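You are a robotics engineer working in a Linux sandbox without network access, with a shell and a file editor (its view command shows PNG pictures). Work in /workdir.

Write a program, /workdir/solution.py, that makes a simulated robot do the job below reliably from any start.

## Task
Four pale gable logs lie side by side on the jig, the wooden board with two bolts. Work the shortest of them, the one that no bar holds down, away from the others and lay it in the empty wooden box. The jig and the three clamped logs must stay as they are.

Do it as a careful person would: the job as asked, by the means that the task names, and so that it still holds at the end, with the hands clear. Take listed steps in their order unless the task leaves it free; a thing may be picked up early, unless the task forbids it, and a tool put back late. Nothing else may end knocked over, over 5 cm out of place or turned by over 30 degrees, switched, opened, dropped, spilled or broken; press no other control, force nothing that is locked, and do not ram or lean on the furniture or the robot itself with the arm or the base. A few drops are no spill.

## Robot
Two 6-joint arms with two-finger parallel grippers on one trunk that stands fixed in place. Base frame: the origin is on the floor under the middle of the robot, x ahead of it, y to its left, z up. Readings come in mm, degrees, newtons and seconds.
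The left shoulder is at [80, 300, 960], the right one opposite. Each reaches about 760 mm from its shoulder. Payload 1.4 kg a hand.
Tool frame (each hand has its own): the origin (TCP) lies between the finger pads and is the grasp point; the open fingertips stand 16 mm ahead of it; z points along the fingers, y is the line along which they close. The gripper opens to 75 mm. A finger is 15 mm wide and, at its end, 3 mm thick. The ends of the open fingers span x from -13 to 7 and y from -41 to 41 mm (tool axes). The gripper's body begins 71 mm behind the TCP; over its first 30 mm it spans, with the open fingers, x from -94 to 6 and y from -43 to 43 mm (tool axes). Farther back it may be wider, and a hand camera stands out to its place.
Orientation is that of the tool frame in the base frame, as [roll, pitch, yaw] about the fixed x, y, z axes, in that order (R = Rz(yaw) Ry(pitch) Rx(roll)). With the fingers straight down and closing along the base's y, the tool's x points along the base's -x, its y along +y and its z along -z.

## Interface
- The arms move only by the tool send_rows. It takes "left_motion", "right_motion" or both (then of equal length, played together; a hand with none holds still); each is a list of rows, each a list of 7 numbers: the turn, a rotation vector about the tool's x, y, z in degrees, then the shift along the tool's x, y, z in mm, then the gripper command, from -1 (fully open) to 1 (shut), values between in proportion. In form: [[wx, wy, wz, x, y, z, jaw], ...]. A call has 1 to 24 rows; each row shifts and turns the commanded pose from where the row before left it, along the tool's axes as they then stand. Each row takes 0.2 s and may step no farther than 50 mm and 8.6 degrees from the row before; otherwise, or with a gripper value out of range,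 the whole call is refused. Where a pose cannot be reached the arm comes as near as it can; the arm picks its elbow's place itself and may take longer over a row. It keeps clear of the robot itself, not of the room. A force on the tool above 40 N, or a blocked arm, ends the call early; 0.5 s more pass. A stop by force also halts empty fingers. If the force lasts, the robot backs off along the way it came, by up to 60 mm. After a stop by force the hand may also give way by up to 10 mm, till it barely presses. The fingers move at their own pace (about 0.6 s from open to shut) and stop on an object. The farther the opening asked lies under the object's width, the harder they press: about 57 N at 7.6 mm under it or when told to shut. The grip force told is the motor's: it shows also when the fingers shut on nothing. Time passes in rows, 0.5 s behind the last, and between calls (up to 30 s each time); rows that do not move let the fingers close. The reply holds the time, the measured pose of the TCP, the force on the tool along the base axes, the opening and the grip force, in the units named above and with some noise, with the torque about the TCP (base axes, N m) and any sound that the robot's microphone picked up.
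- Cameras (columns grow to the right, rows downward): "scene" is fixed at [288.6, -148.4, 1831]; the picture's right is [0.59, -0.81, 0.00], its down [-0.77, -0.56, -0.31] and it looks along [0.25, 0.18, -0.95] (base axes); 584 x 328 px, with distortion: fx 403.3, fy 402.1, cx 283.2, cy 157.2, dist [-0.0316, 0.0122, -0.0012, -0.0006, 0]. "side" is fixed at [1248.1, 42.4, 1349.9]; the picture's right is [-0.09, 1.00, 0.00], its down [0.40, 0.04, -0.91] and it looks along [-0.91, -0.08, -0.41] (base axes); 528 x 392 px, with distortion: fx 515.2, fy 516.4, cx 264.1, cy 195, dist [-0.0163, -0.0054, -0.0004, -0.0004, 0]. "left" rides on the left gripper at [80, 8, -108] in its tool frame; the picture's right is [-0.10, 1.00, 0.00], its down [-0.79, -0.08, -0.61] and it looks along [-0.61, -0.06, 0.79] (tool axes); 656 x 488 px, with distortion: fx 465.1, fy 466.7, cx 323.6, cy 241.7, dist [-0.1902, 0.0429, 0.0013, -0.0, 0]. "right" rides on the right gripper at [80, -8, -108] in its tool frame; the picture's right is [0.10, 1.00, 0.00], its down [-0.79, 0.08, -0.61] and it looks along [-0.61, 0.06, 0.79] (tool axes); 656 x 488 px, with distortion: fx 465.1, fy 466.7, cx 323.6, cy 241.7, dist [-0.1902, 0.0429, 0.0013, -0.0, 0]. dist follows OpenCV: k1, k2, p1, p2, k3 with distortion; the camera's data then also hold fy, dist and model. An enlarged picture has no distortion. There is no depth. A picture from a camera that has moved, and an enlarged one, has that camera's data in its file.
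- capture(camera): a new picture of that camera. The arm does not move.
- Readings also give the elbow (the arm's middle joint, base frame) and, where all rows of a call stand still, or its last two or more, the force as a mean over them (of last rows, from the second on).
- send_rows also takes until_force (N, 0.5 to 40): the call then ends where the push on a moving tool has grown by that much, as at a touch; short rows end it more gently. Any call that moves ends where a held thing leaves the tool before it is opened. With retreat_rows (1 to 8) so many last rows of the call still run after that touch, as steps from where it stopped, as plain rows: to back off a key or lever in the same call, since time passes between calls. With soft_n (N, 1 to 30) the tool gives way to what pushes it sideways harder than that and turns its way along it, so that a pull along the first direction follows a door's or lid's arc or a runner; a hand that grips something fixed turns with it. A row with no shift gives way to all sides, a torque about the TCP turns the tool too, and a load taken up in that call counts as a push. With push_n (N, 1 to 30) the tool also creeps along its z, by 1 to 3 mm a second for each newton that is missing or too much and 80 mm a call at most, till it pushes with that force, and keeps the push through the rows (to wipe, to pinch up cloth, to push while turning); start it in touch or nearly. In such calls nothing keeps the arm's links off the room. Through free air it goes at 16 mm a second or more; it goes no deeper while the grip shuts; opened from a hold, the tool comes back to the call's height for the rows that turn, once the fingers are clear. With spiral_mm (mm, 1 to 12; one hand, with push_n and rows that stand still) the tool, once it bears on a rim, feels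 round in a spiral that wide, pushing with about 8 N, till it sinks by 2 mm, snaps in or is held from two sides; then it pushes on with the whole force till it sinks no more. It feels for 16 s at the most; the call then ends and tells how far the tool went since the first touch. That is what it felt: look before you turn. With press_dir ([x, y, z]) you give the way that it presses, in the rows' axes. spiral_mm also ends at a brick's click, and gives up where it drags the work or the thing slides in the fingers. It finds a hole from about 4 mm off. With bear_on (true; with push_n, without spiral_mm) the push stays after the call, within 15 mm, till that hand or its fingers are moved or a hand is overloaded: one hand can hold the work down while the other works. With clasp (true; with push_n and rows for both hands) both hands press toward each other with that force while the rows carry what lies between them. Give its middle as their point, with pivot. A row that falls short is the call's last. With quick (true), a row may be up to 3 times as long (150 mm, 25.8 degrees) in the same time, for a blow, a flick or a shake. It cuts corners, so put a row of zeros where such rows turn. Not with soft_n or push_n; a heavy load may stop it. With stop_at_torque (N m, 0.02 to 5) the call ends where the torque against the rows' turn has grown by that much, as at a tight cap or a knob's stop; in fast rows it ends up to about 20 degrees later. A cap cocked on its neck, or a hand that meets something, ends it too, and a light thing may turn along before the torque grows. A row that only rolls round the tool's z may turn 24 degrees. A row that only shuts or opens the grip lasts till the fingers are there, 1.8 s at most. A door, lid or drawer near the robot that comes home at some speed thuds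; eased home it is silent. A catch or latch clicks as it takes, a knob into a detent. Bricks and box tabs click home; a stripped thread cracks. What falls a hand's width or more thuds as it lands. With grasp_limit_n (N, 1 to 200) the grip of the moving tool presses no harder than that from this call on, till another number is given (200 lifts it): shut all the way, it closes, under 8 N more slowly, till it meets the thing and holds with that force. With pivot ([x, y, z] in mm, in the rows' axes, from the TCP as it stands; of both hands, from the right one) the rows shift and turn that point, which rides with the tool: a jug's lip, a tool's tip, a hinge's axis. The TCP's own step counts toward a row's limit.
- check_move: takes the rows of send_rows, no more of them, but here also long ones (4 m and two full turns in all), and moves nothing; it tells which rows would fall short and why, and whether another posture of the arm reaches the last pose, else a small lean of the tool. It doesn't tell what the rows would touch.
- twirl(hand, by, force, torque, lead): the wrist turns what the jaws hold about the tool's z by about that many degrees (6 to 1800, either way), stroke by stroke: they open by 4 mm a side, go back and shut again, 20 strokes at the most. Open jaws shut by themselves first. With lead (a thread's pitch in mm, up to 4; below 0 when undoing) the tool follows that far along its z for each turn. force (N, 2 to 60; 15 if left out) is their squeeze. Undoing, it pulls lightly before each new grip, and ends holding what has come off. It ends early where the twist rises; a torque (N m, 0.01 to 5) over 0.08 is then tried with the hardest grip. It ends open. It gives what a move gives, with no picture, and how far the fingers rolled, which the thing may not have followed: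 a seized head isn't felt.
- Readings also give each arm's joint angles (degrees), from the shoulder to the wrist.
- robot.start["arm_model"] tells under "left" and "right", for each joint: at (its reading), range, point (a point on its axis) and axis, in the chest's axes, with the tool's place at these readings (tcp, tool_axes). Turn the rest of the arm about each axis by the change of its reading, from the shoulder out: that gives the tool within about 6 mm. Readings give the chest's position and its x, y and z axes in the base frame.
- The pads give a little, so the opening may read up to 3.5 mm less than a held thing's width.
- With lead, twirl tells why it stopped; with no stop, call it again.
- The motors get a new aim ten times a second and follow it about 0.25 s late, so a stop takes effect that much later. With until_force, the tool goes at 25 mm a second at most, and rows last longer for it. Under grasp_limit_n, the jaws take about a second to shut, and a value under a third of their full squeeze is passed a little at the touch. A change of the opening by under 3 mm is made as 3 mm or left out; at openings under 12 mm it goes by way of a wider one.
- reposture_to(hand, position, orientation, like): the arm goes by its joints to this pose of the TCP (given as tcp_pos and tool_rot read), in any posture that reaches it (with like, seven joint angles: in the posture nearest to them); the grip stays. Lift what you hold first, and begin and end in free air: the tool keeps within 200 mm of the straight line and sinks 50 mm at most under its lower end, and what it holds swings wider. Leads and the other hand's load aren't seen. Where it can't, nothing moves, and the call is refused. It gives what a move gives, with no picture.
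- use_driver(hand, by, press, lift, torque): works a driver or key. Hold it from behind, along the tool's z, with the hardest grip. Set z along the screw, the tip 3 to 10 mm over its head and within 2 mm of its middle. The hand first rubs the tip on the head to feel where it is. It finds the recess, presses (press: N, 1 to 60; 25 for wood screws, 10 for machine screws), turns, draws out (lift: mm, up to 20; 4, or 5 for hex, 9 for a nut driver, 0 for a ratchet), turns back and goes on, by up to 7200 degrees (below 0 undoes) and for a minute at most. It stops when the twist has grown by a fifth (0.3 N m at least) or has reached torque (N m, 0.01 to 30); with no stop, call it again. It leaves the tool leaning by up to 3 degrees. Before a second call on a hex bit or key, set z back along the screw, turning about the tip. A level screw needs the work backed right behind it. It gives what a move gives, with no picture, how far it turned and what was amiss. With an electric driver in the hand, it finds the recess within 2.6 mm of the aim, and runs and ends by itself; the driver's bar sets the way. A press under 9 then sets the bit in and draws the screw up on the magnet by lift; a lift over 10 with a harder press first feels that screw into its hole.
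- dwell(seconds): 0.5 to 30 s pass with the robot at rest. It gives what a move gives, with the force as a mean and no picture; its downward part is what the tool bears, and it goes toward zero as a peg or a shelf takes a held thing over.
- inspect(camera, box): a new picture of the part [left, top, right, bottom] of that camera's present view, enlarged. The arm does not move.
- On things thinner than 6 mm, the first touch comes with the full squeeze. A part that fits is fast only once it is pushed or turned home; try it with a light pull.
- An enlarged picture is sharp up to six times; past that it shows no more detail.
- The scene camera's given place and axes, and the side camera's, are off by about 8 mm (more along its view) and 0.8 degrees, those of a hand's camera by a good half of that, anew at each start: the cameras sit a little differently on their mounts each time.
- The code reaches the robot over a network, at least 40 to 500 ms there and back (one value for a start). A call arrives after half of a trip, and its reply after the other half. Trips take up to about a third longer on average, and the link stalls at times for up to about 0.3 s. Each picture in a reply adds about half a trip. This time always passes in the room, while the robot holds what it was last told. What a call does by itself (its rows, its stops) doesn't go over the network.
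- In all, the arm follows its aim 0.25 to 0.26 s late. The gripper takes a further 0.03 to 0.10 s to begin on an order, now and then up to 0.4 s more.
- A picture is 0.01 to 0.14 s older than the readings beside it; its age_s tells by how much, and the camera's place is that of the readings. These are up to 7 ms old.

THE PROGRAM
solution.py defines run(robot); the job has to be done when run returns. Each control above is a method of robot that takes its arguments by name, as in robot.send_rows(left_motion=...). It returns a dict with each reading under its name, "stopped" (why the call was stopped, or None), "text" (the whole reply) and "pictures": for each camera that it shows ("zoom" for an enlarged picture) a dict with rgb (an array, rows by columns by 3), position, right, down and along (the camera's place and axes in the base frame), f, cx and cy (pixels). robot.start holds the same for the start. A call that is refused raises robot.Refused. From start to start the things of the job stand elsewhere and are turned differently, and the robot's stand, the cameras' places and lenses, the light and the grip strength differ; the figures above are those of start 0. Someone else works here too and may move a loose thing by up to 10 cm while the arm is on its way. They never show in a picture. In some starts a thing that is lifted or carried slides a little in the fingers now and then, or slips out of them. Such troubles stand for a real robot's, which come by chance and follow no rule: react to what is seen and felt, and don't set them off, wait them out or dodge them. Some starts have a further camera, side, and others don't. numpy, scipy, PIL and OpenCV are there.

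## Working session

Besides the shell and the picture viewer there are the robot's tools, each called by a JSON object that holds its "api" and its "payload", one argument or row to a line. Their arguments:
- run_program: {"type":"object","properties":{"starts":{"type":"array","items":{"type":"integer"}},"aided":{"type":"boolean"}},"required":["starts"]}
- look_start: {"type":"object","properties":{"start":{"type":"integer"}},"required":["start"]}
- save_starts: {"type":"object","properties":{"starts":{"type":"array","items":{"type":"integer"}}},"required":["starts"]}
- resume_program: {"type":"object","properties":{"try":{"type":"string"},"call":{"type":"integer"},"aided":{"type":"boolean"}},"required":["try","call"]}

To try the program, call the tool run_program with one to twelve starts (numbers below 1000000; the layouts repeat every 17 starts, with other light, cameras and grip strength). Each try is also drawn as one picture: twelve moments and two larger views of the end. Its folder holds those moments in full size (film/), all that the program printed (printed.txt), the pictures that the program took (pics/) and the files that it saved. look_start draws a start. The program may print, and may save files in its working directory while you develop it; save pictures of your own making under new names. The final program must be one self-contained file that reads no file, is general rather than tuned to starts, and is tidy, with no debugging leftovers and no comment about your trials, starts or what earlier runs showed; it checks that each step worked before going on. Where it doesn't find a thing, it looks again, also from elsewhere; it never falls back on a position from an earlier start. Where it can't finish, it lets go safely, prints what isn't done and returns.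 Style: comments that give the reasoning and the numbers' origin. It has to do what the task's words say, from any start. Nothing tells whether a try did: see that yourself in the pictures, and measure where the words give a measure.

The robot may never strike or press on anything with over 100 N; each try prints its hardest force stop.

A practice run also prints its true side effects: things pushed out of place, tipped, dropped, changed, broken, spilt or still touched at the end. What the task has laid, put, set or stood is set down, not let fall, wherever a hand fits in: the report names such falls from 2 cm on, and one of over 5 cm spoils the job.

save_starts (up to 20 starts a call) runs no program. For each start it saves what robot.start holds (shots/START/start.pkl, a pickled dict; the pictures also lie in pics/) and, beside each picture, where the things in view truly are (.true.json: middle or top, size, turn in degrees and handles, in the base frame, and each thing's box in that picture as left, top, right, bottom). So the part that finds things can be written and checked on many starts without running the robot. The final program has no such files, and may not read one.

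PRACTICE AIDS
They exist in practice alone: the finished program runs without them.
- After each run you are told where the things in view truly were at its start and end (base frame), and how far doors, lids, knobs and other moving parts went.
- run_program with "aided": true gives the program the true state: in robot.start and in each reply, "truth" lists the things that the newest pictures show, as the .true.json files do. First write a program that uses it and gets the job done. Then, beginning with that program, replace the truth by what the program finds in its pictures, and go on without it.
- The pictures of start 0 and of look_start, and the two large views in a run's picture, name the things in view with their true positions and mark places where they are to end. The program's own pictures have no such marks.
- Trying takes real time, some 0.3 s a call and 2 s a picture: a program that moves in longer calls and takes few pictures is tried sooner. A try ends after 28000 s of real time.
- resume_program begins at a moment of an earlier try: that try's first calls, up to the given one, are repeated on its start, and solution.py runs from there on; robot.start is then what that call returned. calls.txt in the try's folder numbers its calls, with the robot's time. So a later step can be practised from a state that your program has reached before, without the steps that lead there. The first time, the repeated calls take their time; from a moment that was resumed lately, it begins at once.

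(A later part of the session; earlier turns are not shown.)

View /workdir/dev/m1.png

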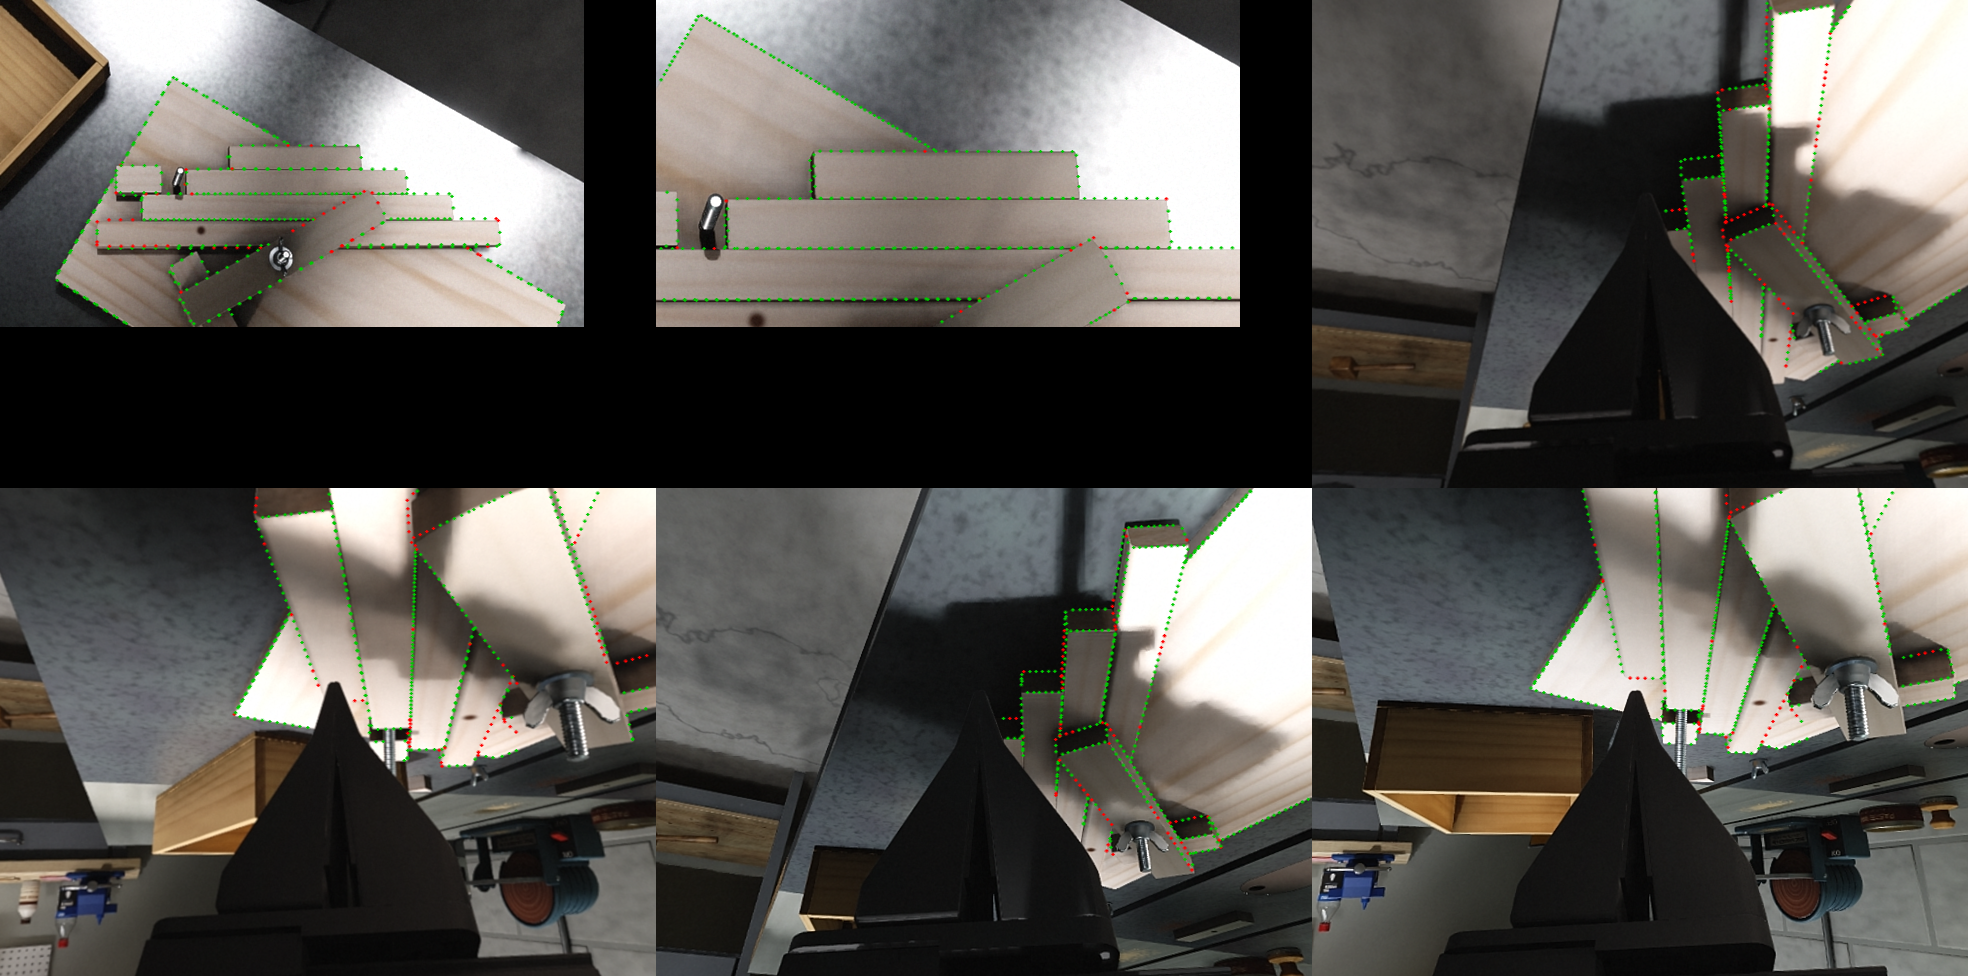

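```bash
cd /workdir && ls -la . src dev runs && cat src/10_head.py src/20_things.py
```

```text
.:
total 36
drwxr-xr-x  8 agent agent 4096 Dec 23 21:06 .
drwxr-xr-x 22 root  root  4096 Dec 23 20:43 ..
drwxr-xr-x  2 agent agent 4096 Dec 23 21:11 dev
drwxr-xr-x  2 agent agent 4096 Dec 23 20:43 pics
drwxr-xr-x 11 agent agent 4096 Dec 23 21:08 runs
drwxr-xr-x 19 agent agent 4096 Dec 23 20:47 shots
-rw-r--r--  1 agent agent 3408 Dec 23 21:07 solution.py
drwxr-xr-x  2 agent agent 4096 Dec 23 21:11 src
drwxr-xr-x  3 agent agent 4096 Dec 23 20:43 start0

dev:
total 2872
drwxr-xr-x 2 agent agent    4096 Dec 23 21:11 .
drwxr-xr-x 8 agent agent    4096 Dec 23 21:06 ..
-rw-r--r-- 1 agent agent    2604 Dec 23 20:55 base.py
-rw-r--r-- 1 agent agent    1295 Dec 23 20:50 kin.py
-rw-r--r-- 1 agent agent 2154347 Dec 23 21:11 m1.png
-rw-r--r-- 1 agent agent  725226 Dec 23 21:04 m2.png
-rw-r--r-- 1 agent agent     730 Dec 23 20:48 mont.py
-rw-r--r-- 1 agent agent     457 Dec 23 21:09 mount.pkl
-rw-r--r-- 1 agent agent     627 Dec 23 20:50 t1.py
-rw-r--r-- 1 agent agent     577 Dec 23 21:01 t2.py
-rw-r--r-- 1 agent agent    1274 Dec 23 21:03 t3.py
-rw-r--r-- 1 agent agent     694 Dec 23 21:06 t4.py
-rw-r--r-- 1 agent agent    1206 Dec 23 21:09 t5.py
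-rw-r--r-- 1 agent agent    3643 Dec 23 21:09 t6.py
-rw-r--r-- 1 agent agent    3414 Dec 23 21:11 t7.py
-rw-r--r-- 1 agent agent    2057 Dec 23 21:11 vt.py

runs:
total 44
drwxr-xr-x 11 agent agent 4096 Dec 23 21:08 .
drwxr-xr-x  8 agent agent 4096 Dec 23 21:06 ..
drwxr-xr-x  4 agent agent 4096 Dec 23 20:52 002_start0
drwxr-xr-x  4 agent agent 4096 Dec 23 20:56 003_start0
drwxr-xr-x  4 agent agent 4096 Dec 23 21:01 004_start0
drwxr-xr-x  4 agent agent 4096 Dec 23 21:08 005_start1
drwxr-xr-x  4 agent agent 4096 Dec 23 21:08 005_start10
drwxr-xr-x  4 agent agent 4096 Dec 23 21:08 005_start13
drwxr-xr-x  4 agent agent 4096 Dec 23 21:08 005_start15
drwxr-xr-x  4 agent agent 4096 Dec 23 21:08 005_start4
drwxr-xr-x  4 agent agent 4096 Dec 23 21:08 005_start5

src:
total 32
drwxr-xr-x 2 agent agent 4096 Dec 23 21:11 .
drwxr-xr-x 8 agent agent 4096 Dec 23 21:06 ..
-rw-r--r-- 1 agent agent 1497 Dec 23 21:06 10_head.py
-rw-r--r-- 1 agent agent 2658 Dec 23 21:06 20_things.py
-rw-r--r-- 1 agent agent 9766 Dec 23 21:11 30_vision.py
-rw-r--r-- 1 agent agent 1651 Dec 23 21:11 35_hand.py
import itertools

import cv2
import numpy as np
from scipy.spatial.transform import Rotation

UP = np.array([0.0, 0.0, 1.0])
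RNG = np.random.default_rng(0)


# --------------------------------------------------------------------------- poses
# A pose is a 4 x 4 matrix; most helpers also take stacks of them.

def turn(rotvec):
    v = np.asarray(rotvec, float)
    return Rotation.from_rotvec(v.reshape(-1, 3)).as_matrix().reshape(v.shape[:-1] + (3, 3))


def rotvec_of(R):
    return Rotation.from_matrix(R.reshape(-1, 3, 3)).as_rotvec().reshape(R.shape[:-1])


def pose(p=(0, 0, 0), R=np.eye(3)):
    p = np.asarray(p, float)
    T = np.zeros(np.broadcast_shapes(p.shape[:-1], R.shape[:-2]) + (4, 4))
    T[..., :3, :3], T[..., :3, 3], T[..., 3, 3] = R, p, 1
    return T


def about(axis, degrees):
    """Turn about axis 0, 1 or 2."""
    return turn(np.radians(degrees)[..., None] * np.eye(3)[axis])


def flat(p, yaw):
    return pose(p, about(2, yaw))


def inv(T):
    return np.linalg.inv(T)


def apply(T, points):
    """Points (n, 3) under a pose, or under each pose of a stack."""
    return np.asarray(points) @ np.swapaxes(T[..., :3, :3], -1, -2) + T[..., None, :3, 3]


def shifted(T, d):
    return pose(d) @ T


def yaw_of(T):
    return np.degrees(np.arctan2(T[..., 1, 0], T[..., 0, 0]))


def distance(A, B):
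    return np.linalg.norm(A[..., :3, 3] - B[..., :3, 3], axis=-1)


def grid(*axes):
    return np.stack([a.ravel() for a in np.meshgrid(*axes, indexing="ij")], -1)


# --------------------------------------------------------------------------- the things
class Shape:
    """A thing made of blocks (pose, size). Its edges are those of the blocks in outline."""

    def __init__(self, blocks, outline=None):
        self.into = inv(np.array([T for T, _ in blocks]))
        self.half = np.array([size for _, size in blocks], float)[:, None] / 2
        signs = grid([-1, 1], [-1, 1], [-1, 1])
        pairs = [(a, b) for a, b in itertools.combinations(signs, 2) if np.sum(a != b) == 1]
        self.edges = np.array([apply(T, np.array(pair) * size / 2)
                               for T, size in outline or blocks for pair in pairs])

    def gap(self, T, points):
        """Distance of the points from the thing standing at T; negative inside it."""
        local = apply(self.into @ inv(T), points.reshape(-1, 3))
        d = np.abs(local) - self.half
        d = np.linalg.norm(np.maximum(d, 0), axis=-1) + np.minimum(d.max(-1), 0)
        return d.min(0).reshape(points.shape[:-1])

    def hides(self, T, eye, points):
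        """Which points lie behind the thing, seen from eye (slab test on each block)."""
        into = self.into @ inv(T)
        start = apply(into, [eye])
        ray = apply(into, points) - start + 1e-9
        half = self.half - 0.3  # so that a block does not hide its own front edges
        a, b = (-half - start) / ray, (half - start) / ray
        enter, leave = np.minimum(a, b).max(-1), np.maximum(a, b).min(-1)
        return ((enter < leave) & (enter < 1) & (leave > 0)).any(0)


def block(x, y, z, yaw, *size):
    return flat([x, y, z], yaw), np.array(size, float)


BENCH_Z = 870.0
LOG_SIZE = np.array([107.0, 19.0, 14.0])
LOG = Shape([block(0, 0, 0, 0, *LOG_SIZE)])

JIG_BLOCKS = [
    block(0, 0, -4.5, 0, 185, 356, 9),            # board
    block(-65.5, -49.1, 7, -60, 177, 19, 14),     # the three clamped logs
    block(-48.8, -39.4, 7, -60, 248, 19, 14),
    block(-32.1, -29.7, 7, -60, 318, 19, 14),
    block(-7.9, -33, 20.3, -33, 172, 27, 12),     # hold-down bar
    block(49.2, -69, 7, -120, 70, 24, 14),        # heel blocks
    block(-3, -159, 7, -60, 36, 21, 14),
]
JIG_BOLTS = [block(-5, -35, 38, 0, 20, 26, 32), block(-16.7, -134, 27, 0, 6, 6, 54)]
JIG = Shape(JIG_BLOCKS + JIG_BOLTS, JIG_BLOCKS)
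JIG_REST = pose([0, 0, 16.4], about(1, -4.5))
LOG_HOME = flat([-82.2, -58.8, 7], -60)

BOX = Shape([block(0, 0, 2.5, 0, 240, 140, 5)]
            + [block(s * 115.5, 0, 30, 0, 9, 140, 60) for s in (-1, 1)]
            + [block(0, s * 65.5, 30, 0, 240, 9, 60) for s in (-1, 1)],
            [block(0, 0, 30, 0, 240, 140, 60), block(0, 0, 32.5, 0, 222, 122, 55)])
```

```bash
cd /workdir && cat src/30_vision.py src/35_hand.py
```

```text
# --------------------------------------------------------------------------- seeing
BINS = 12  # edge directions, 15 degrees apart


def edge_kernel(angle):
    """Answers 1 to a unit step whose normal has this angle; long, so that grain averages out."""
    y, x = np.mgrid[-9:10, -9:10].astype(np.float32)
    across, along = x * np.cos(angle) + y * np.sin(angle), y * np.cos(angle) - x * np.sin(angle)
    k = across * np.exp(-across ** 2 / 2 - along ** 2 / (2 * 3.2 ** 2))
    return (2 * k / np.abs(k).sum()).astype(np.float32)


KERNELS = [edge_kernel(np.pi * b / BINS) for b in range(BINS)]


class Photo:
    """A picture without distortion, its camera, and the straight edges found in it."""

    def __init__(self, picture):
        rgb = picture["rgb"]
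        self.size = np.array(rgb.shape[1::-1])
        self.f, self.centre = picture["f"], np.array([picture["cx"], picture["cy"]])
        axes = np.array([picture[k] for k in ("right", "down", "along")]).T
        self.camera = pose(picture["position"], Rotation.from_matrix(axes).as_matrix())
        self.blind = np.ones(rgb.shape[:2], bool)
        self.blind[3:-3, 3:-3] = False
        if picture.get("dist") is not None:
            def matrix(fy):
                return np.array([[self.f, 0, self.centre[0]], [0, fy, self.centre[1]], [0, 0, 1]])
            maps = cv2.initUndistortRectifyMap(matrix(picture.get("fy", self.f)), np.array(picture["dist"]),
                                               None, matrix(self.f), tuple(self.size), cv2.CV_32FC1)
            rgb = cv2.remap(rgb, *maps, cv2.INTER_CUBIC, borderMode=cv2.BORDER_REPLICATE)
        self.rgb = rgb
        # Logarithms make an edge as strong in a shadow as in the light; the 20 tames dark grain.
        lifted = rgb.astype(np.float32) + 20
        self.light = np.log(lifted.mean(2))
        self.warmth = np.log(lifted[..., 0] / lifted[..., 2])
        self.find_edges()

    def find_edges(self):
        answers = np.array([np.hypot(cv2.filter2D(self.light, -1, k), cv2.filter2D(self.warmth, -1, k))
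                            for k in KERNELS])
        best, strength = answers.argmax(0), answers.max(0)
        # Texture answers to every direction, a straight edge to one only.
        texture = cv2.GaussianBlur(np.sort(answers, 0)[2], (0, 0), 6)
        trust = strength ** 2 / (strength ** 2 + (4 * texture) ** 2 + 0.02 ** 2)
        trust = 2 * trust - 1
        y, x = np.nonzero(trust > 0.25)
        b = best[y, x]
        before, here, after = (answers[(b + d) % BINS, y, x] for d in (-1, 0, 1))
        angle = (b + (after - before) / (4 * here - 2 * before - 2 * after + 1e-9)) * np.pi / BINS
        at, normal = np.c_[x, y], np.c_[np.cos(angle), np.sin(angle)]
        before, after = (self.read(strength, at + d * normal) for d in (-1, 1))
        crest = (here >= before) & (here > after)
        offset = (after - before) / (4 * here - 2 * before - 2 * after + 1e-9)
        self.edge_at = (at + offset[:, None] * normal)[crest].astype(np.float32)
        self.edge_angle, self.edge_trust = angle[crest], trust[y, x][crest]
        self.index_edges(np.ones(crest.sum(), bool))

    def index_edges(self, use):
        """For each direction and pixel, note the nearest edge point of about that direction."""
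        w, h = self.size
        self.nearest = np.zeros((BINS, h, w), np.int32)
        x, y = np.clip(np.rint(self.edge_at), 0, self.size - 1).astype(int).T
        for b in range(BINS):
            off = (self.edge_angle * BINS / np.pi - b + BINS / 2) % BINS - BINS / 2
            ids = np.nonzero(use & (np.abs(off) < 1.0))[0]
            empty = np.ones((h, w), np.uint8)
            empty[y[ids], x[ids]] = 0
            _, labels = cv2.distanceTransformWithLabels(empty, cv2.DIST_L2, 5, labelType=cv2.DIST_LABEL_PIXEL)
            table = np.zeros(labels.max() + 1, np.int32)
            table[labels[y[ids], x[ids]]] = ids
            self.nearest[b] = table[labels]

    @staticmethod
    def read(image, at):
        from scipy.ndimage import map_coordinates
        return map_coordinates(image, [at[..., 1], at[..., 0]], order=1, mode="nearest")

    def pixels(self, local):
        return self.centre.astype(local.dtype) + self.f * local[..., :2] / np.maximum(local[..., 2:], 5)

    def project(self, points):
        return self.pixels(apply(inv(self.camera), points))

    def cells(self, at):
        x = np.clip(at[..., 0] + 0.5, 0, self.size[0] - 1).astype(np.int32)
        y = np.clip(at[..., 1] + 0.5, 0, self.size[1] - 1).astype(np.int32)
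        return y, x

    def sees(self, points):
        return ~self.blind[self.cells(self.project(points))]

    def samples(self, shape, T, others=(), count=240):
        """Points on the thing's edges in sight, evenly spread in the picture, and their directions."""
        at, along = [], []
        for a, b in shape.edges:
            length = np.linalg.norm(b - a)
            steps = np.arange(1.0, length - 0.9, 0.5)
            at.append(a + steps[:, None] * (b - a) / length)
            along.append(np.tile((b - a) / length, (len(steps), 1)))
        at, along = np.concatenate(at), np.concatenate(along)
        world = apply(T, at)
        seen = self.sees(world) & (apply(inv(self.camera), world)[:, 2] > 20)
        for other, where in [(shape, T), *others]:
            seen &= ~other.hides(where, self.camera[:3, 3], world)
        at, along = at[seen], along[seen]
        if not len(at):
            return at, along
        run = np.cumsum(np.linalg.norm(self.project(apply(T, at + 0.5 * along)) - self.project(world[seen]), axis=1))
        chosen = np.searchsorted(run, np.arange(0, run[-1], max(run[-1] / count, 3.0)))
        return at[chosen], along[chosen]

    def match(self, samples, poses):
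        """For each pose and sample: its place in the camera's frame, the normal of its edge in
        the picture, the way to the nearest like edge, that edge's trust, and whether it shows."""
        M = (inv(self.camera) @ poses).astype(np.float32)
        at, along = (s.astype(np.float32) for s in samples)
        local = apply(M, at)
        here = self.pixels(local)
        ahead = self.pixels(apply(M, at + along)) - here
        angle = np.arctan2(ahead[..., 0], -ahead[..., 1])
        y, x = self.cells(here)
        ids = self.nearest[np.rint(angle * (BINS / np.pi)).astype(np.int32) % BINS, y, x]
        return local, angle, self.edge_at[ids] - here, self.edge_trust[ids], ~self.blind[y, x]

    def rate(self, samples, poses, tolerance):
        """The share of the samples that lie on an edge, for each pose. Samples that leave the
        view count a third, about what chance gives."""
        shares = []
        for i in range(0, len(poses), 4000):
            _, _, miss, trust, shows = self.match(samples, poses[i:i + 4000])
            near = trust / (1 + ((miss[..., 0] ** 2 + miss[..., 1] ** 2) / tolerance ** 2) ** 2)
            shares.append(np.where(shows, near, 0.3).mean(1))
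        return np.concatenate(shares)


def doubt(centre, *sources):
    """Covariance of a small turn about centre and a shift. Each source is a point, the standard
    deviations of turns about it (degrees) and those of shifts (mm), along the base axes."""
    total = 1e-10 * np.eye(6)
    for point, turns, shifts in sources:
        carry = np.eye(6)
        carry[3:, :3] = np.cross(np.eye(3), centre - point).T
        total += carry @ np.diag(np.r_[np.radians(turns) * np.ones(3), shifts * np.ones(3)] ** 2) @ carry.T
    return total


def nudged(T, twists):
    return pose(T[:3, 3] + twists[..., 3:], turn(twists[..., :3]) @ T[:3, :3])


def pull(photo, samples, T, twists, weight, tolerances):
    """Gauss-Newton steps that draw each guess (a twist of T) onto the nearest edges."""
    for tolerance in tolerances:
        poses = nudged(T, twists)
        local, angle, miss, trust, shows = photo.match(samples, poses)
        nx, ny = np.cos(angle), np.sin(angle)
        depth = np.maximum(local[..., 2], 5)
        slope = np.stack([nx, ny, -(nx * local[..., 0] + ny * local[..., 1]) / depth], -1)
        slope = (slope * (photo.f / depth)[..., None]) @ photo.camera[:3, :3].T
        J = np.concatenate([np.cross(apply(poses, samples[0]) - poses[:, None, :3, 3], slope), slope], -1)
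        w = shows * trust / (1 + (miss ** 2).sum(-1) / tolerance ** 2) ** 2 / (tolerance + 1.5) ** 2
        Jw = np.swapaxes(J * w[..., None], 1, 2)
        error = nx * miss[..., 0] + ny * miss[..., 1]
        twists = twists + np.linalg.solve(Jw @ J + weight, Jw @ error[..., None] - (twists @ weight)[..., None])[..., 0]
    return twists


def fit(photo, shape, T, sources, others=(), tries=20000):
    """The pose near T at which the thing's edges lie best on the picture's, and the share that do."""
    spread = doubt(T[:3, 3], *sources)
    weight = np.linalg.inv(spread)
    few = photo.samples(shape, T, others, 90)
    if len(few[0]) < 12:
        return T, 0.0

    def best(samples, twists, tolerance, count):
        # A guess one standard deviation off must be 0.4 % better to win.
        merit = photo.rate(samples, nudged(T, twists), tolerance) - 0.004 * ((twists @ weight) * twists).sum(1)
        return twists[np.argsort(-merit)[:count]]

    twists = RNG.standard_normal((tries, 6)) @ np.linalg.cholesky(spread).T
    twists[0] = 0
    twists = best(few, twists, 8, 10 + tries // 80)
    twists = best(few, pull(photo, few, T, twists, weight, (12, 10, 8, 6, 5, 4, 3, 3, 2)), 2, 24)
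    many = photo.samples(shape, nudged(T, twists[0]), others)
    if len(many[0]) < 12:
        return T, 0.0
    twists = best(many, pull(photo, many, T, twists, weight, (4, 3, 2, 2, 1.5, 1.5)), 1.5, 1)
    found = nudged(T, twists)
    return found[0], photo.rate(many, found, 2)[0]


# --------------------------------------------------------------------------- the hand's shape
# Outline of one finger as the hand's camera sees it (tool axes, y from the finger's inner face):
# down the far edge of the pad, round the tip and up the outer edge. Measured from pictures.
FINGER_OUTLINE = np.array([[-44.1, 1.5, -30.0], [-7.7, -0.4, 12.2], [4.9, 0.0, 15.3],
                           [7.2, 1.8, 12.2], [7.7, 6.4, -14.8], [8.0, 19.0, -45.7]])
TIP = np.array([4.5, 0.0, 15.5])  # the corner that is lowest when the hand leans outward


def both_fingers(points, width):
    return [(points + [0, width / 2, 0]) * [1, side, 1] for side in (-1, 1)]


class OpenFingers:
    """The open fingers' outline, with the members of a Shape that fit() needs."""

    def __init__(self, width):
        self.edges = np.array([pair for line in both_fingers(FINGER_OUTLINE, width)
                               for pair in zip(line, line[1:])])

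    def hides(self, T, eye, points):
        return np.zeros(len(points), bool)


def mask_fingers(photo, tool, width):
    """Marks what the fingers and the gripper's body cover as blind."""
    end = np.r_[FINGER_OUTLINE[1:5], [[-28, 0, -12], [8, 0, -15]]]
    root = np.r_[end[-3:], [[8, 25, -56], [8, 25, -66], [8, 0, -66], [-70, 0, -56], [-70, 25, -56]]]
    body = grid([10, -70], [-80, 80], [-60, -75])
    cover = np.zeros(photo.blind.shape, np.uint8)
    for part in [*both_fingers(end, width), *both_fingers(root, width), body]:
        cv2.fillConvexPoly(cover, cv2.convexHull(np.int32(photo.project(apply(tool, part)))), 1)
    photo.blind |= cv2.dilate(cover, np.ones((7, 7), np.uint8)) > 0
```

```bash
cd /workdir && cat dev/kin.py dev/base.py dev/vt.py dev/mont.py; cat solution.py
```

```text
import numpy as np
from scipy.spatial.transform import Rotation as Rot
from scipy.optimize import least_squares
def rv(v): return Rot.from_rotvec(v).as_matrix()
class Kin:
    def __init__(s,start,side):
        m=start['arm_model'][side]
        s.idx=[i for i,r in enumerate(m['range']) if r[1]>r[0]]
        s.at=np.array(m['at'])[s.idx]; s.ax=np.array(m['axis'])[s.idx]; s.ax/=np.linalg.norm(s.ax,axis=1)[:,None]
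        s.pt=np.array(m['point'])[s.idx]+start['chest position']
        s.rng=np.array(m['range'])[s.idx]
        s.p0=np.array(m['tcp'])+start['chest position']; s.R0=Rot.from_matrix(np.array(m['tool_axes']).T).as_matrix()
    def fk(s,q):
        R=np.eye(3); t=np.zeros(3)
        for a,p,d in zip(s.ax,s.pt,np.radians(q-s.at)):
            Ri=rv(a*d); t=t+R@(p-Ri@p); R=R@Ri
        return R@s.p0+t,R@s.R0
    def ik(s,p,R,q0=None):
        def f(q):
            a,B=s.fk(q); return np.r_[a-p,200*Rot.from_matrix(R.T@B).as_rotvec()]
        r=least_squares(f,s.at if q0 is None else q0,bounds=(s.rng[:,0],s.rng[:,1]))
        return r.x,np.linalg.norm(r.fun)
def tool(head,lean):
    h,l=np.radians([head,lean]); d=np.array([np.cos(h),np.sin(h),0])
    z=d*np.sin(l)+np.array([0,0,-np.cos(l)]); x=-d*np.cos(l)+np.array([0,0,-np.sin(l)])
    return np.c_[x,np.cross(z,x),z]
import numpy as np, cv2, pickle
from scipy.spatial.transform import Rotation as Rot
from scipy.optimize import least_squares
np.set_printoptions(precision=1,suppress=True)
def rv(v): return Rot.from_rotvec(v).as_matrix()
def tool(head,lean):
    h,l=np.radians([head,lean]); d=np.array([np.cos(h),np.sin(h),0])
    z=d*np.sin(l)+np.array([0,0,-np.cos(l)]); x=-d*np.cos(l)+np.array([0,0,-np.sin(l)])
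    return np.c_[x,np.cross(z,x),z]
def proj(c,P):
    P=np.atleast_2d(P)-c['position']; x=P@c['right']/(P@c['along']); y=P@c['down']/(P@c['along'])
    k=c.get('dist',np.zeros(5)); r2=x*x+y*y; s=1+k[0]*r2+k[1]*r2*r2
    return np.c_[c['cx']+c['f']*(x*s+2*k[2]*x*y+k[3]*(r2+2*x*x)),c['cy']+c.get('fy',c['f'])*(y*s+k[2]*(r2+2*y*y)+2*k[3]*x*y)]
class Arm:
    def __init__(s,robot,side):
        s.r=robot; s.side=side; s.rep=robot.start; s.jaw=-1
    def read(s):
        return np.array(s.rep[s.side+'_tcp_pos']),Rot.from_euler('xyz',s.rep[s.side+'_tool_rot'],degrees=True).as_matrix()
    def go(s,p,R=None,step=35,jaw=None,hold=0,**kw):
        p0,R0=s.read()
        p=np.array(p,float); R=R0 if R is None else R
        if jaw is not None: s.jaw=jaw
        w=Rot.from_matrix(R0.T@R).as_rotvec()
        n=int(max(1,np.ceil(np.linalg.norm(p-p0)/step),np.ceil(np.degrees(np.linalg.norm(w))/7)))
        rows=[]; Rc=R0
        for i in range(n):
            rows.append([*np.degrees(w/n),*(Rc.T@(p-p0)/n),s.jaw]); Rc=Rc@rv(w/n)
        rows+=[[0,0,0,0,0,0,s.jaw]]*hold
        rows=[[float(v) for v in r] for r in rows]
        for i in range(0,len(rows),24):
            s.rep=s.r.send_rows(**{s.side+'_motion':rows[i:i+24]},**kw)
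        a,B=s.read()
        print(s.side,'to',p,'at',a,'err',a-p,np.degrees(Rot.from_matrix(B@R.T).as_rotvec()),'F',s.rep[s.side+'_force'],'w',s.rep[s.side+'_width'],s.rep['stopped'],s.rep['time_s'],s.rep[s.side+'_joint angles'])
        for l in s.rep['text'].split('\n'):
            if not l.startswith(('left','right','time_s','chest')): print('   TEXT',l)
        return s.rep
    def by(s,d,**kw): return s.go(s.read()[0]+d,**kw)
N=[0]
def keep(rep,name):
    N[0]+=1
    pickle.dump(rep,open(f'rep_{N[0]:02d}_{name}.pkl','wb')); return rep
def truth(rep,name):
    t=rep['truth']
    if isinstance(t,dict): t=t['things']
    return [a for a in t if a['name']==name and 'centre' in a][0]
def zoom(robot,cam,P,half,name='z'):
    c=robot.start['pictures'][cam]; u,v=proj(c,P)[0]; h,w=c['rgb'].shape[:2]; hv=half*h/w
    u=np.clip(u,half,w-half); v=np.clip(v,hv,h-hv)
    return keep(robot.inspect(camera=cam,box=[int(u-half),int(v-hv),int(u+half),int(v+hv)]),name)
import sys,glob,pickle,json,time,os
sys.path.insert(0,'/workdir/dev')
from mont import mont
for f in sorted(glob.glob('/workdir/src/[1-8]*.py')): exec(compile(open(f).read(),f,'exec'))
np.set_printoptions(precision=1,suppress=True,linewidth=200)
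def loadpic(f):
    c=json.load(open(f[:-4]+'.json')); c['rgb']=cv2.imread(f)[...,::-1].copy(); return c
def draw(ph,items,scale=1,edges=False):
    im=cv2.resize(np.ascontiguousarray(ph.rgb[...,::-1]),None,fx=scale,fy=scale,interpolation=cv2.INTER_CUBIC)
    if edges:
        for (x,y),t in zip(ph.edge_at,ph.edge_trust): im[int(np.clip((y+.5)*scale,0,im.shape[0]-1)),int(np.clip((x+.5)*scale,0,im.shape[1]-1))]=(255,int(255*t),0)
    for sh,T in items:
        s=ph.samples(sh,T,[i for i in items if i[0] is not sh],400)
        if not len(s[0]): continue
        _,_,miss,_,_=ph.match(s,T[None])
        for (x,y),m in zip(ph.project(apply(T,s[0])),np.linalg.norm(miss[0],axis=1)):
            cv2.circle(im,(int(((x+.5)*scale-.5)*16),int(((y+.5)*scale-.5)*16)),16,(0,200,0) if m<1.5 else (0,0,255),-1,cv2.LINE_AA,4)
    return im
def show(T): return f"{T[:3,3]} rpy {Rotation.from_matrix(T[:3,:3]).as_euler('xyz',degrees=True)}"
def rtool(rep,side): return pose(rep[side+'_tcp_pos'],Rotation.from_euler('xyz',rep[side+'_tool_rot'],degrees=True).as_matrix())
def calib(s,side):
    d=pickle.load(open(f'/workdir/shots/{s}/start.pkl','rb')); ph=Photo(d['pictures'][side]); M=inv(rtool(d,side))@ph.camera; ph.camera=M
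    F,sc=fit(ph,OpenFingers(75),np.eye(4),[(M[:3,3],.45,5.)],tries=4000)
    return M,inv(F)@M
def handphoto(f,cal,w):
    ph=Photo(loadpic(f)); tool=ph.camera@inv(cal[0]); ph.camera=tool@cal[1]; mask_fingers(ph,tool,w); return ph,tool
def truth(s):
    T={}
    for c in ['scene','side','left','right']:
        for t in json.load(open(f'/workdir/shots/{s}/pics/000_{c}.true.json'))['things']:
            if 'centre' in t: T.setdefault(t['name'],t)
    j=T['small parts jig']['centre']; b=T['kit box']
    return flat([j[0]+1.5,j[1],870],0)@JIG_REST, flat([*b['centre'][:2],870],b['yaw'])
import sys,cv2,numpy as np
def mont(ims,cols,out,labels=None):
    h=max(i.shape[0] for i in ims); w=max(i.shape[1] for i in ims)
    rows=(len(ims)+cols-1)//cols
    M=np.zeros((rows*h,cols*w,3),np.uint8)
    for k,i in enumerate(ims):
        r,c=divmod(k,cols)
        M[r*h:r*h+i.shape[0],c*w:c*w+i.shape[1]]=i
        if labels: cv2.putText(M,str(labels[k]),(c*w+5,r*h+20),0,0.6,(0,255,255),2)
    cv2.imwrite(out,M)
if __name__=='__main__':
    out=sys.argv[1]; cols=int(sys.argv[2]); sc=float(sys.argv[3])
    fs=sys.argv[4:]
    mont([cv2.resize(cv2.imread(f),None,fx=sc,fy=sc,interpolation=cv2.INTER_AREA if sc<1 else cv2.INTER_CUBIC) for f in fs],cols,out,[f.replace('/pics','').replace('shots/','')[-28:] for f in fs])
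import numpy as np, cv2, pickle
from scipy.spatial.transform import Rotation as Rot
from scipy.optimize import least_squares
np.set_printoptions(precision=1,suppress=True)
def rv(v): return Rot.from_rotvec(v).as_matrix()
def tool(head,lean):
    h,l=np.radians([head,lean]); d=np.array([np.cos(h),np.sin(h),0])
    z=d*np.sin(l)+np.array([0,0,-np.cos(l)]); x=-d*np.cos(l)+np.array([0,0,-np.sin(l)])
    return np.c_[x,np.cross(z,x),z]
def proj(c,P):
    P=np.atleast_2d(P)-c['position']; x=P@c['right']/(P@c['along']); y=P@c['down']/(P@c['along'])
    k=c.get('dist',np.zeros(5)); r2=x*x+y*y; s=1+k[0]*r2+k[1]*r2*r2
    return np.c_[c['cx']+c['f']*(x*s+2*k[2]*x*y+k[3]*(r2+2*x*x)),c['cy']+c.get('fy',c['f'])*(y*s+k[2]*(r2+2*y*y)+2*k[3]*x*y)]
class Arm:
    def __init__(s,robot,side):
        s.r=robot; s.side=side; s.rep=robot.start; s.jaw=-1
    def read(s):
        return np.array(s.rep[s.side+'_tcp_pos']),Rot.from_euler('xyz',s.rep[s.side+'_tool_rot'],degrees=True).as_matrix()
    def go(s,p,R=None,step=35,jaw=None,hold=0,**kw):
        p0,R0=s.read()
        p=np.array(p,float); R=R0 if R is None else R
        if jaw is not None: s.jaw=jaw
        w=Rot.from_matrix(R0.T@R).as_rotvec()
        n=int(max(1,np.ceil(np.linalg.norm(p-p0)/step),np.ceil(np.degrees(np.linalg.norm(w))/7)))
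        rows=[]; Rc=R0
        for i in range(n):
            rows.append([*np.degrees(w/n),*(Rc.T@(p-p0)/n),s.jaw]); Rc=Rc@rv(w/n)
        rows+=[[0,0,0,0,0,0,s.jaw]]*hold
        rows=[[float(v) for v in r] for r in rows]
        for i in range(0,len(rows),24):
            s.rep=s.r.send_rows(**{s.side+'_motion':rows[i:i+24]},**kw)
        a,B=s.read()
        print(s.side,'to',p,'at',a,'err',a-p,np.degrees(Rot.from_matrix(B@R.T).as_rotvec()),'F',s.rep[s.side+'_force'],'w',s.rep[s.side+'_width'],s.rep['stopped'],s.rep['time_s'],s.rep[s.side+'_joint angles'])
        for l in s.rep['text'].split('\n'):
            if not l.startswith(('left','right','time_s','chest')): print('   TEXT',l)
        return s.rep
    def by(s,d,**kw): return s.go(s.read()[0]+d,**kw)
N=[0]
def keep(rep,name):
    N[0]+=1
    pickle.dump(rep,open(f'rep_{N[0]:02d}_{name}.pkl','wb')); return rep
def truth(rep,name):
    t=rep['truth']
    if isinstance(t,dict): t=t['things']
    return [a for a in t if a['name']==name and 'centre' in a][0]
def zoom(robot,cam,P,half,name='z'):
    c=robot.start['pictures'][cam]; u,v=proj(c,P)[0]; h,w=c['rgb'].shape[:2]; hv=half*h/w
    u=np.clip(u,half,w-half); v=np.clip(v,hv,h-hv)
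    return keep(robot.inspect(camera=cam,box=[int(u-half),int(v-hv),int(u+half),int(v+hv)]),name)
def run(robot):
    st=robot.start
    L=Arm(robot,'left'); Rr=Arm(robot,'right')
    c=np.array(truth(st,'shortest gable log')['centre'])
    b=np.array(truth(st,'kit box')['centre'])
    L.go([310,370,990],tool(10,10)); Rr.go([310,-370,990],tool(-10,10))
    robot.capture(camera='scene')
    zoom(robot,'scene',c+[60,30,0],110); zoom(robot,'scene',c,55); zoom(robot,'scene',b,100)
    for A,n in ((L,'left'),(Rr,'right')):
        for j in (1,0,-1):
            A.by([0,0,0],jaw=j,hold=3); robot.capture(camera=n)
    L.go([430,290,990],tool(-20,15),jaw=1)
    R=tool(-60,15)
    L.go([c[0]-75,c[1]+120,955],R); robot.capture(camera='left')
    R=tool(-60,34)
    p=c+[10,-17,8]-R@[5,0,16]
    L.go(p-45*R[:,2],R); L.go(p-40*R[:,2],R); robot.capture(camera='left')
    L.go([400,330,1000],tool(0,15))
```

View /workdir/start0/pics/000_scene.png

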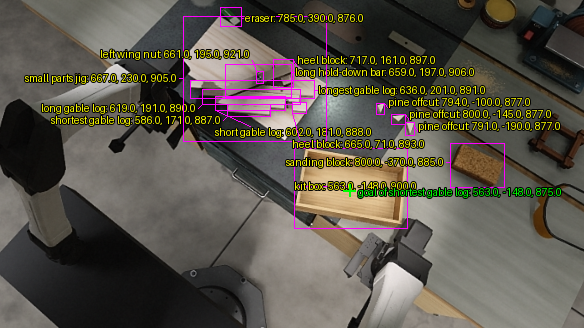

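```bash
cd /workdir && python dev/mont.py dev/m1.png 3 1.1 runs/005_start{1,4,5,10,13,15}/pics/*_scene.png 2>&1; ls runs/005_start1/pics runs/005_start1; cat shots/0/pics/000_scene.true.json | head -c 3500; python - <<'E'
import pickle
d=pickle.load(open('/workdir/shots/0/start.pkl','rb'))
print(d.keys()); print(d['arm_model']['left'])
print(d['text'])
E
```

```text
runs/005_start1:
calls.txt
film
film.png
pics
printed.txt
rep_01_z.pkl
rep_02_z.pkl
rep_03_z.pkl
solution.py

runs/005_start1/pics:
000_left.json
000_left.png
000_right.json
000_right.png
000_scene.json
000_scene.png
000_side.json
000_side.png
003_scene.json
003_scene.png
004_zoom.json
004_zoom.png
005_zoom.json
005_zoom.png
006_zoom.json
006_zoom.png
008_left.json
008_left.png
010_left.json
010_left.png
013_left.json
013_left.png
015_right.json
015_right.png
017_right.json
017_right.png
020_right.json
020_right.png
023_left.json
023_left.png
027_left.json
027_left.png
{"time_s": 0.0, "things": [{"name": "shortest gable log", "centre": [586.0, 171.0, 887.0], "size": [107.0, 19.0, 14.0], "yaw": -60.0, "tilt": 5, "foot_top_z": [877.0, 897.0], "box": [227, 104, 270, 116]}, {"name": "kit box", "top": [563.0, -148.0, 875.0], "size": [222.0, 122.0], "yaw": 116.0}, {"name": "kit box", "centre": [563.0, -148.0, 900.0], "size": [240.0, 140.0, 60.0], "yaw": 116.0, "tilt": 0, "foot_top_z": [870.0, 930.0], "box": [294, 148, 407, 228]}, {"name": "short gable log", "centre": [602.0, 181.0, 888.0], "size": [177.0, 19.0, 14.0], "yaw": -60.0, "tilt": 5, "foot_top_z": [877.0, 900.0], "box": [215, 96, 285, 110]}, {"name": "long gable log", "centre": [619.0, 191.0, 890.0], "size": [248.0, 19.0, 14.0], "yaw": -60.0, "tilt": 5, "foot_top_z": [877.0, 903.0], "box": [202, 89, 300, 104]}, {"name": "longest gable log", "centre": [636.0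, 201.0, 891.0], "size": [318.0, 19.0, 14.0], "yaw": -60.0, "tilt": 4, "foot_top_z": [877.0, 905.0], "box": [190, 80, 314, 98]}, {"name": "long hold-down bar", "centre": [659.0, 197.0, 906.0], "size": [172.0, 27.0, 12.0], "yaw": -33.0, "tilt": 4, "foot_top_z": [894.0, 918.0], "box": [225, 64, 291, 97]}, {"name": "small parts jig", "centre": [667.0, 230.0, 905.0], "size": [356.0, 185.0, 72.0], "yaw": -90.0, "tilt": 5, "foot_top_z": [862.0, 947.0], "box": [183, 16, 326, 141]}, {"name": "left wing nut", "centre": [661.0, 195.0, 921.0], "size": [19.0, 26.0, 16.0], "yaw": -90.0, "tilt": 4, "foot_top_z": [912.0, 930.0], "box": [256, 71, 263, 83]}, {"name": "heel block", "centre": [717.0, 161.0, 897.0], "size": [70.0, 24.0, 14.0], "yaw": -120.0, "tilt": 5, "foot_top_z": [888.0, 907.0], "box": [273, 59, 293, 87]}, {"name": "heel block", "centre": [665.0, 71.0, 893.0], "size": [36.0, 21.0, 14.0], "yaw": -60.0, "tilt": 5, "foot_top_z": [885.0, 902.0], "box": [292, 102, 306, 113]}, {"name": "eraser", "centre": [785.0, 390.0, 876.0], "size": [62.0, 22.0, 12.0], "yaw": -102.0, "tilt": 0, "foot_top_z": [870.0, 882.0], "box": [220, 7, 241, 26]}, {"name": "sanding block", "centre": [800.0, -370.0, 885.0], "size": [110.0, 62.0, 30.0], "yaw": -82.0, "tilt": 0, "foot_top_z": [870.0, 900.0], "box": [450, 143, 504, 187]}, {"name": "pine offcut", "centre": [791.0, -190.0, 877.0], "size": [30.0, 20.0, 14.0], "yaw": -133.0, "tilt": 0, "foot_top_z": [870.0, 884.0], "box": [405, 122, 414, 135]}, {"name": "pine offcut", "centre": [800.0, -145.0, 877.0], "size": [26.0, 20.0, 14.0], "yaw": -9.0, "tilt": 0, "foot_top_z": [870.0, 884.0], "box": [391, 114, 405, 124]}, {"name": "pine offcut", "centre": [794.0, -100.0, 877.0], "size": [22.0, 20.0, 14.0], "yaw": -125.0, "tilt": 0, "foot_top_z": [870.0, 884.0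], "box": [376, 103, 384, 114]}]}dict_keys(['stopped', 'text', 'time_s', 'left_tcp_pos', 'left_tool_rot', 'left_force', 'left_moment', 'left_width', 'left_grasp_force', 'left_joint angles', 'left_elbow', 'right_tcp_pos', 'right_tool_rot', 'right_force', 'right_moment', 'right_width', 'right_grasp_force', 'right_joint angles', 'right_elbow', 'chest position', 'chest axes', 'pictures', 'arm_model'])
{'at': [-0.29, 26.63, 0.0, 93.32, 59.83, 90.3, -0.24], 'range': [[-148.0, 173.0], [-88.0, 118.0], [0.0, 0.0], [2.0, 175.0], [-88.0, 88.0], [2.0, 178.0], [-118.0, 118.0]], 'point': [[60.0, 300.0, -40.9], [80.0, 300.1, 0.0], [80.0, 300.1, 0.0], [198.3, 300.7, 236.0], [440.6, 301.9, 165.7], [480.4, 302.1, 91.8], [441.0, 302.1, 56.4]], 'axis': [[0.0, 0.0, -1.0], [-0.0051, 1.0, 0.0], [0.0, 0.0, 0.0], [-0.0051, 1.0, 0.0], [-0.0051, 1.0, 0.0], [1.0, 0.0051, 0.0039], [-0.0039, -0.0053, 1.0]], 'slides': [False, False, False, False, False, False, False], 'tcp': [397.5, 302.8, -74.8], 'tool_axes': [[-1.0, -0.0008, -0.0039], [-0.0009, 1.0, 0.0053], [0.0039, 0.0053, -1.0]]}
time_s: 0.0
left_tcp_pos: [397.5, 302.8, 885.1]
left_tool_rot: [179.7, 0.2, 180.0]
left_force: [-0.3, 0.5, 0.7]
left_moment: [0.01, -0.02, 0.0]
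left_width: 75.0
left_grasp_force: 0.0
left_joint angles: [-0.3, 26.6, 0.0, 93.3, 59.8, 90.3, -0.2]
left_elbow: [197.9, 301.0, 1196.0]
right_tcp_pos: [397.4, -299.4, 884.5]
right_tool_rot: [-179.6, 0.1, -179.4]
right_force: [0.4, 0.4, 0.2]
right_moment: [0.02, 0.0, -0.02]
right_width: 75.0
right_grasp_force: 0.0
right_joint angles: [0.3, 26.8, 0.0, 93.3, 59.8, 90.4, -0.2]
right_elbow: [198.9, -298.9, 1195.9]
chest position: [-0.1, -0.0, 960.0]
chest axes: [[1.0, 0.0, 0.0], [0.0, 1.0, 0.0], [0.0, 0.0, 1.0]]
```

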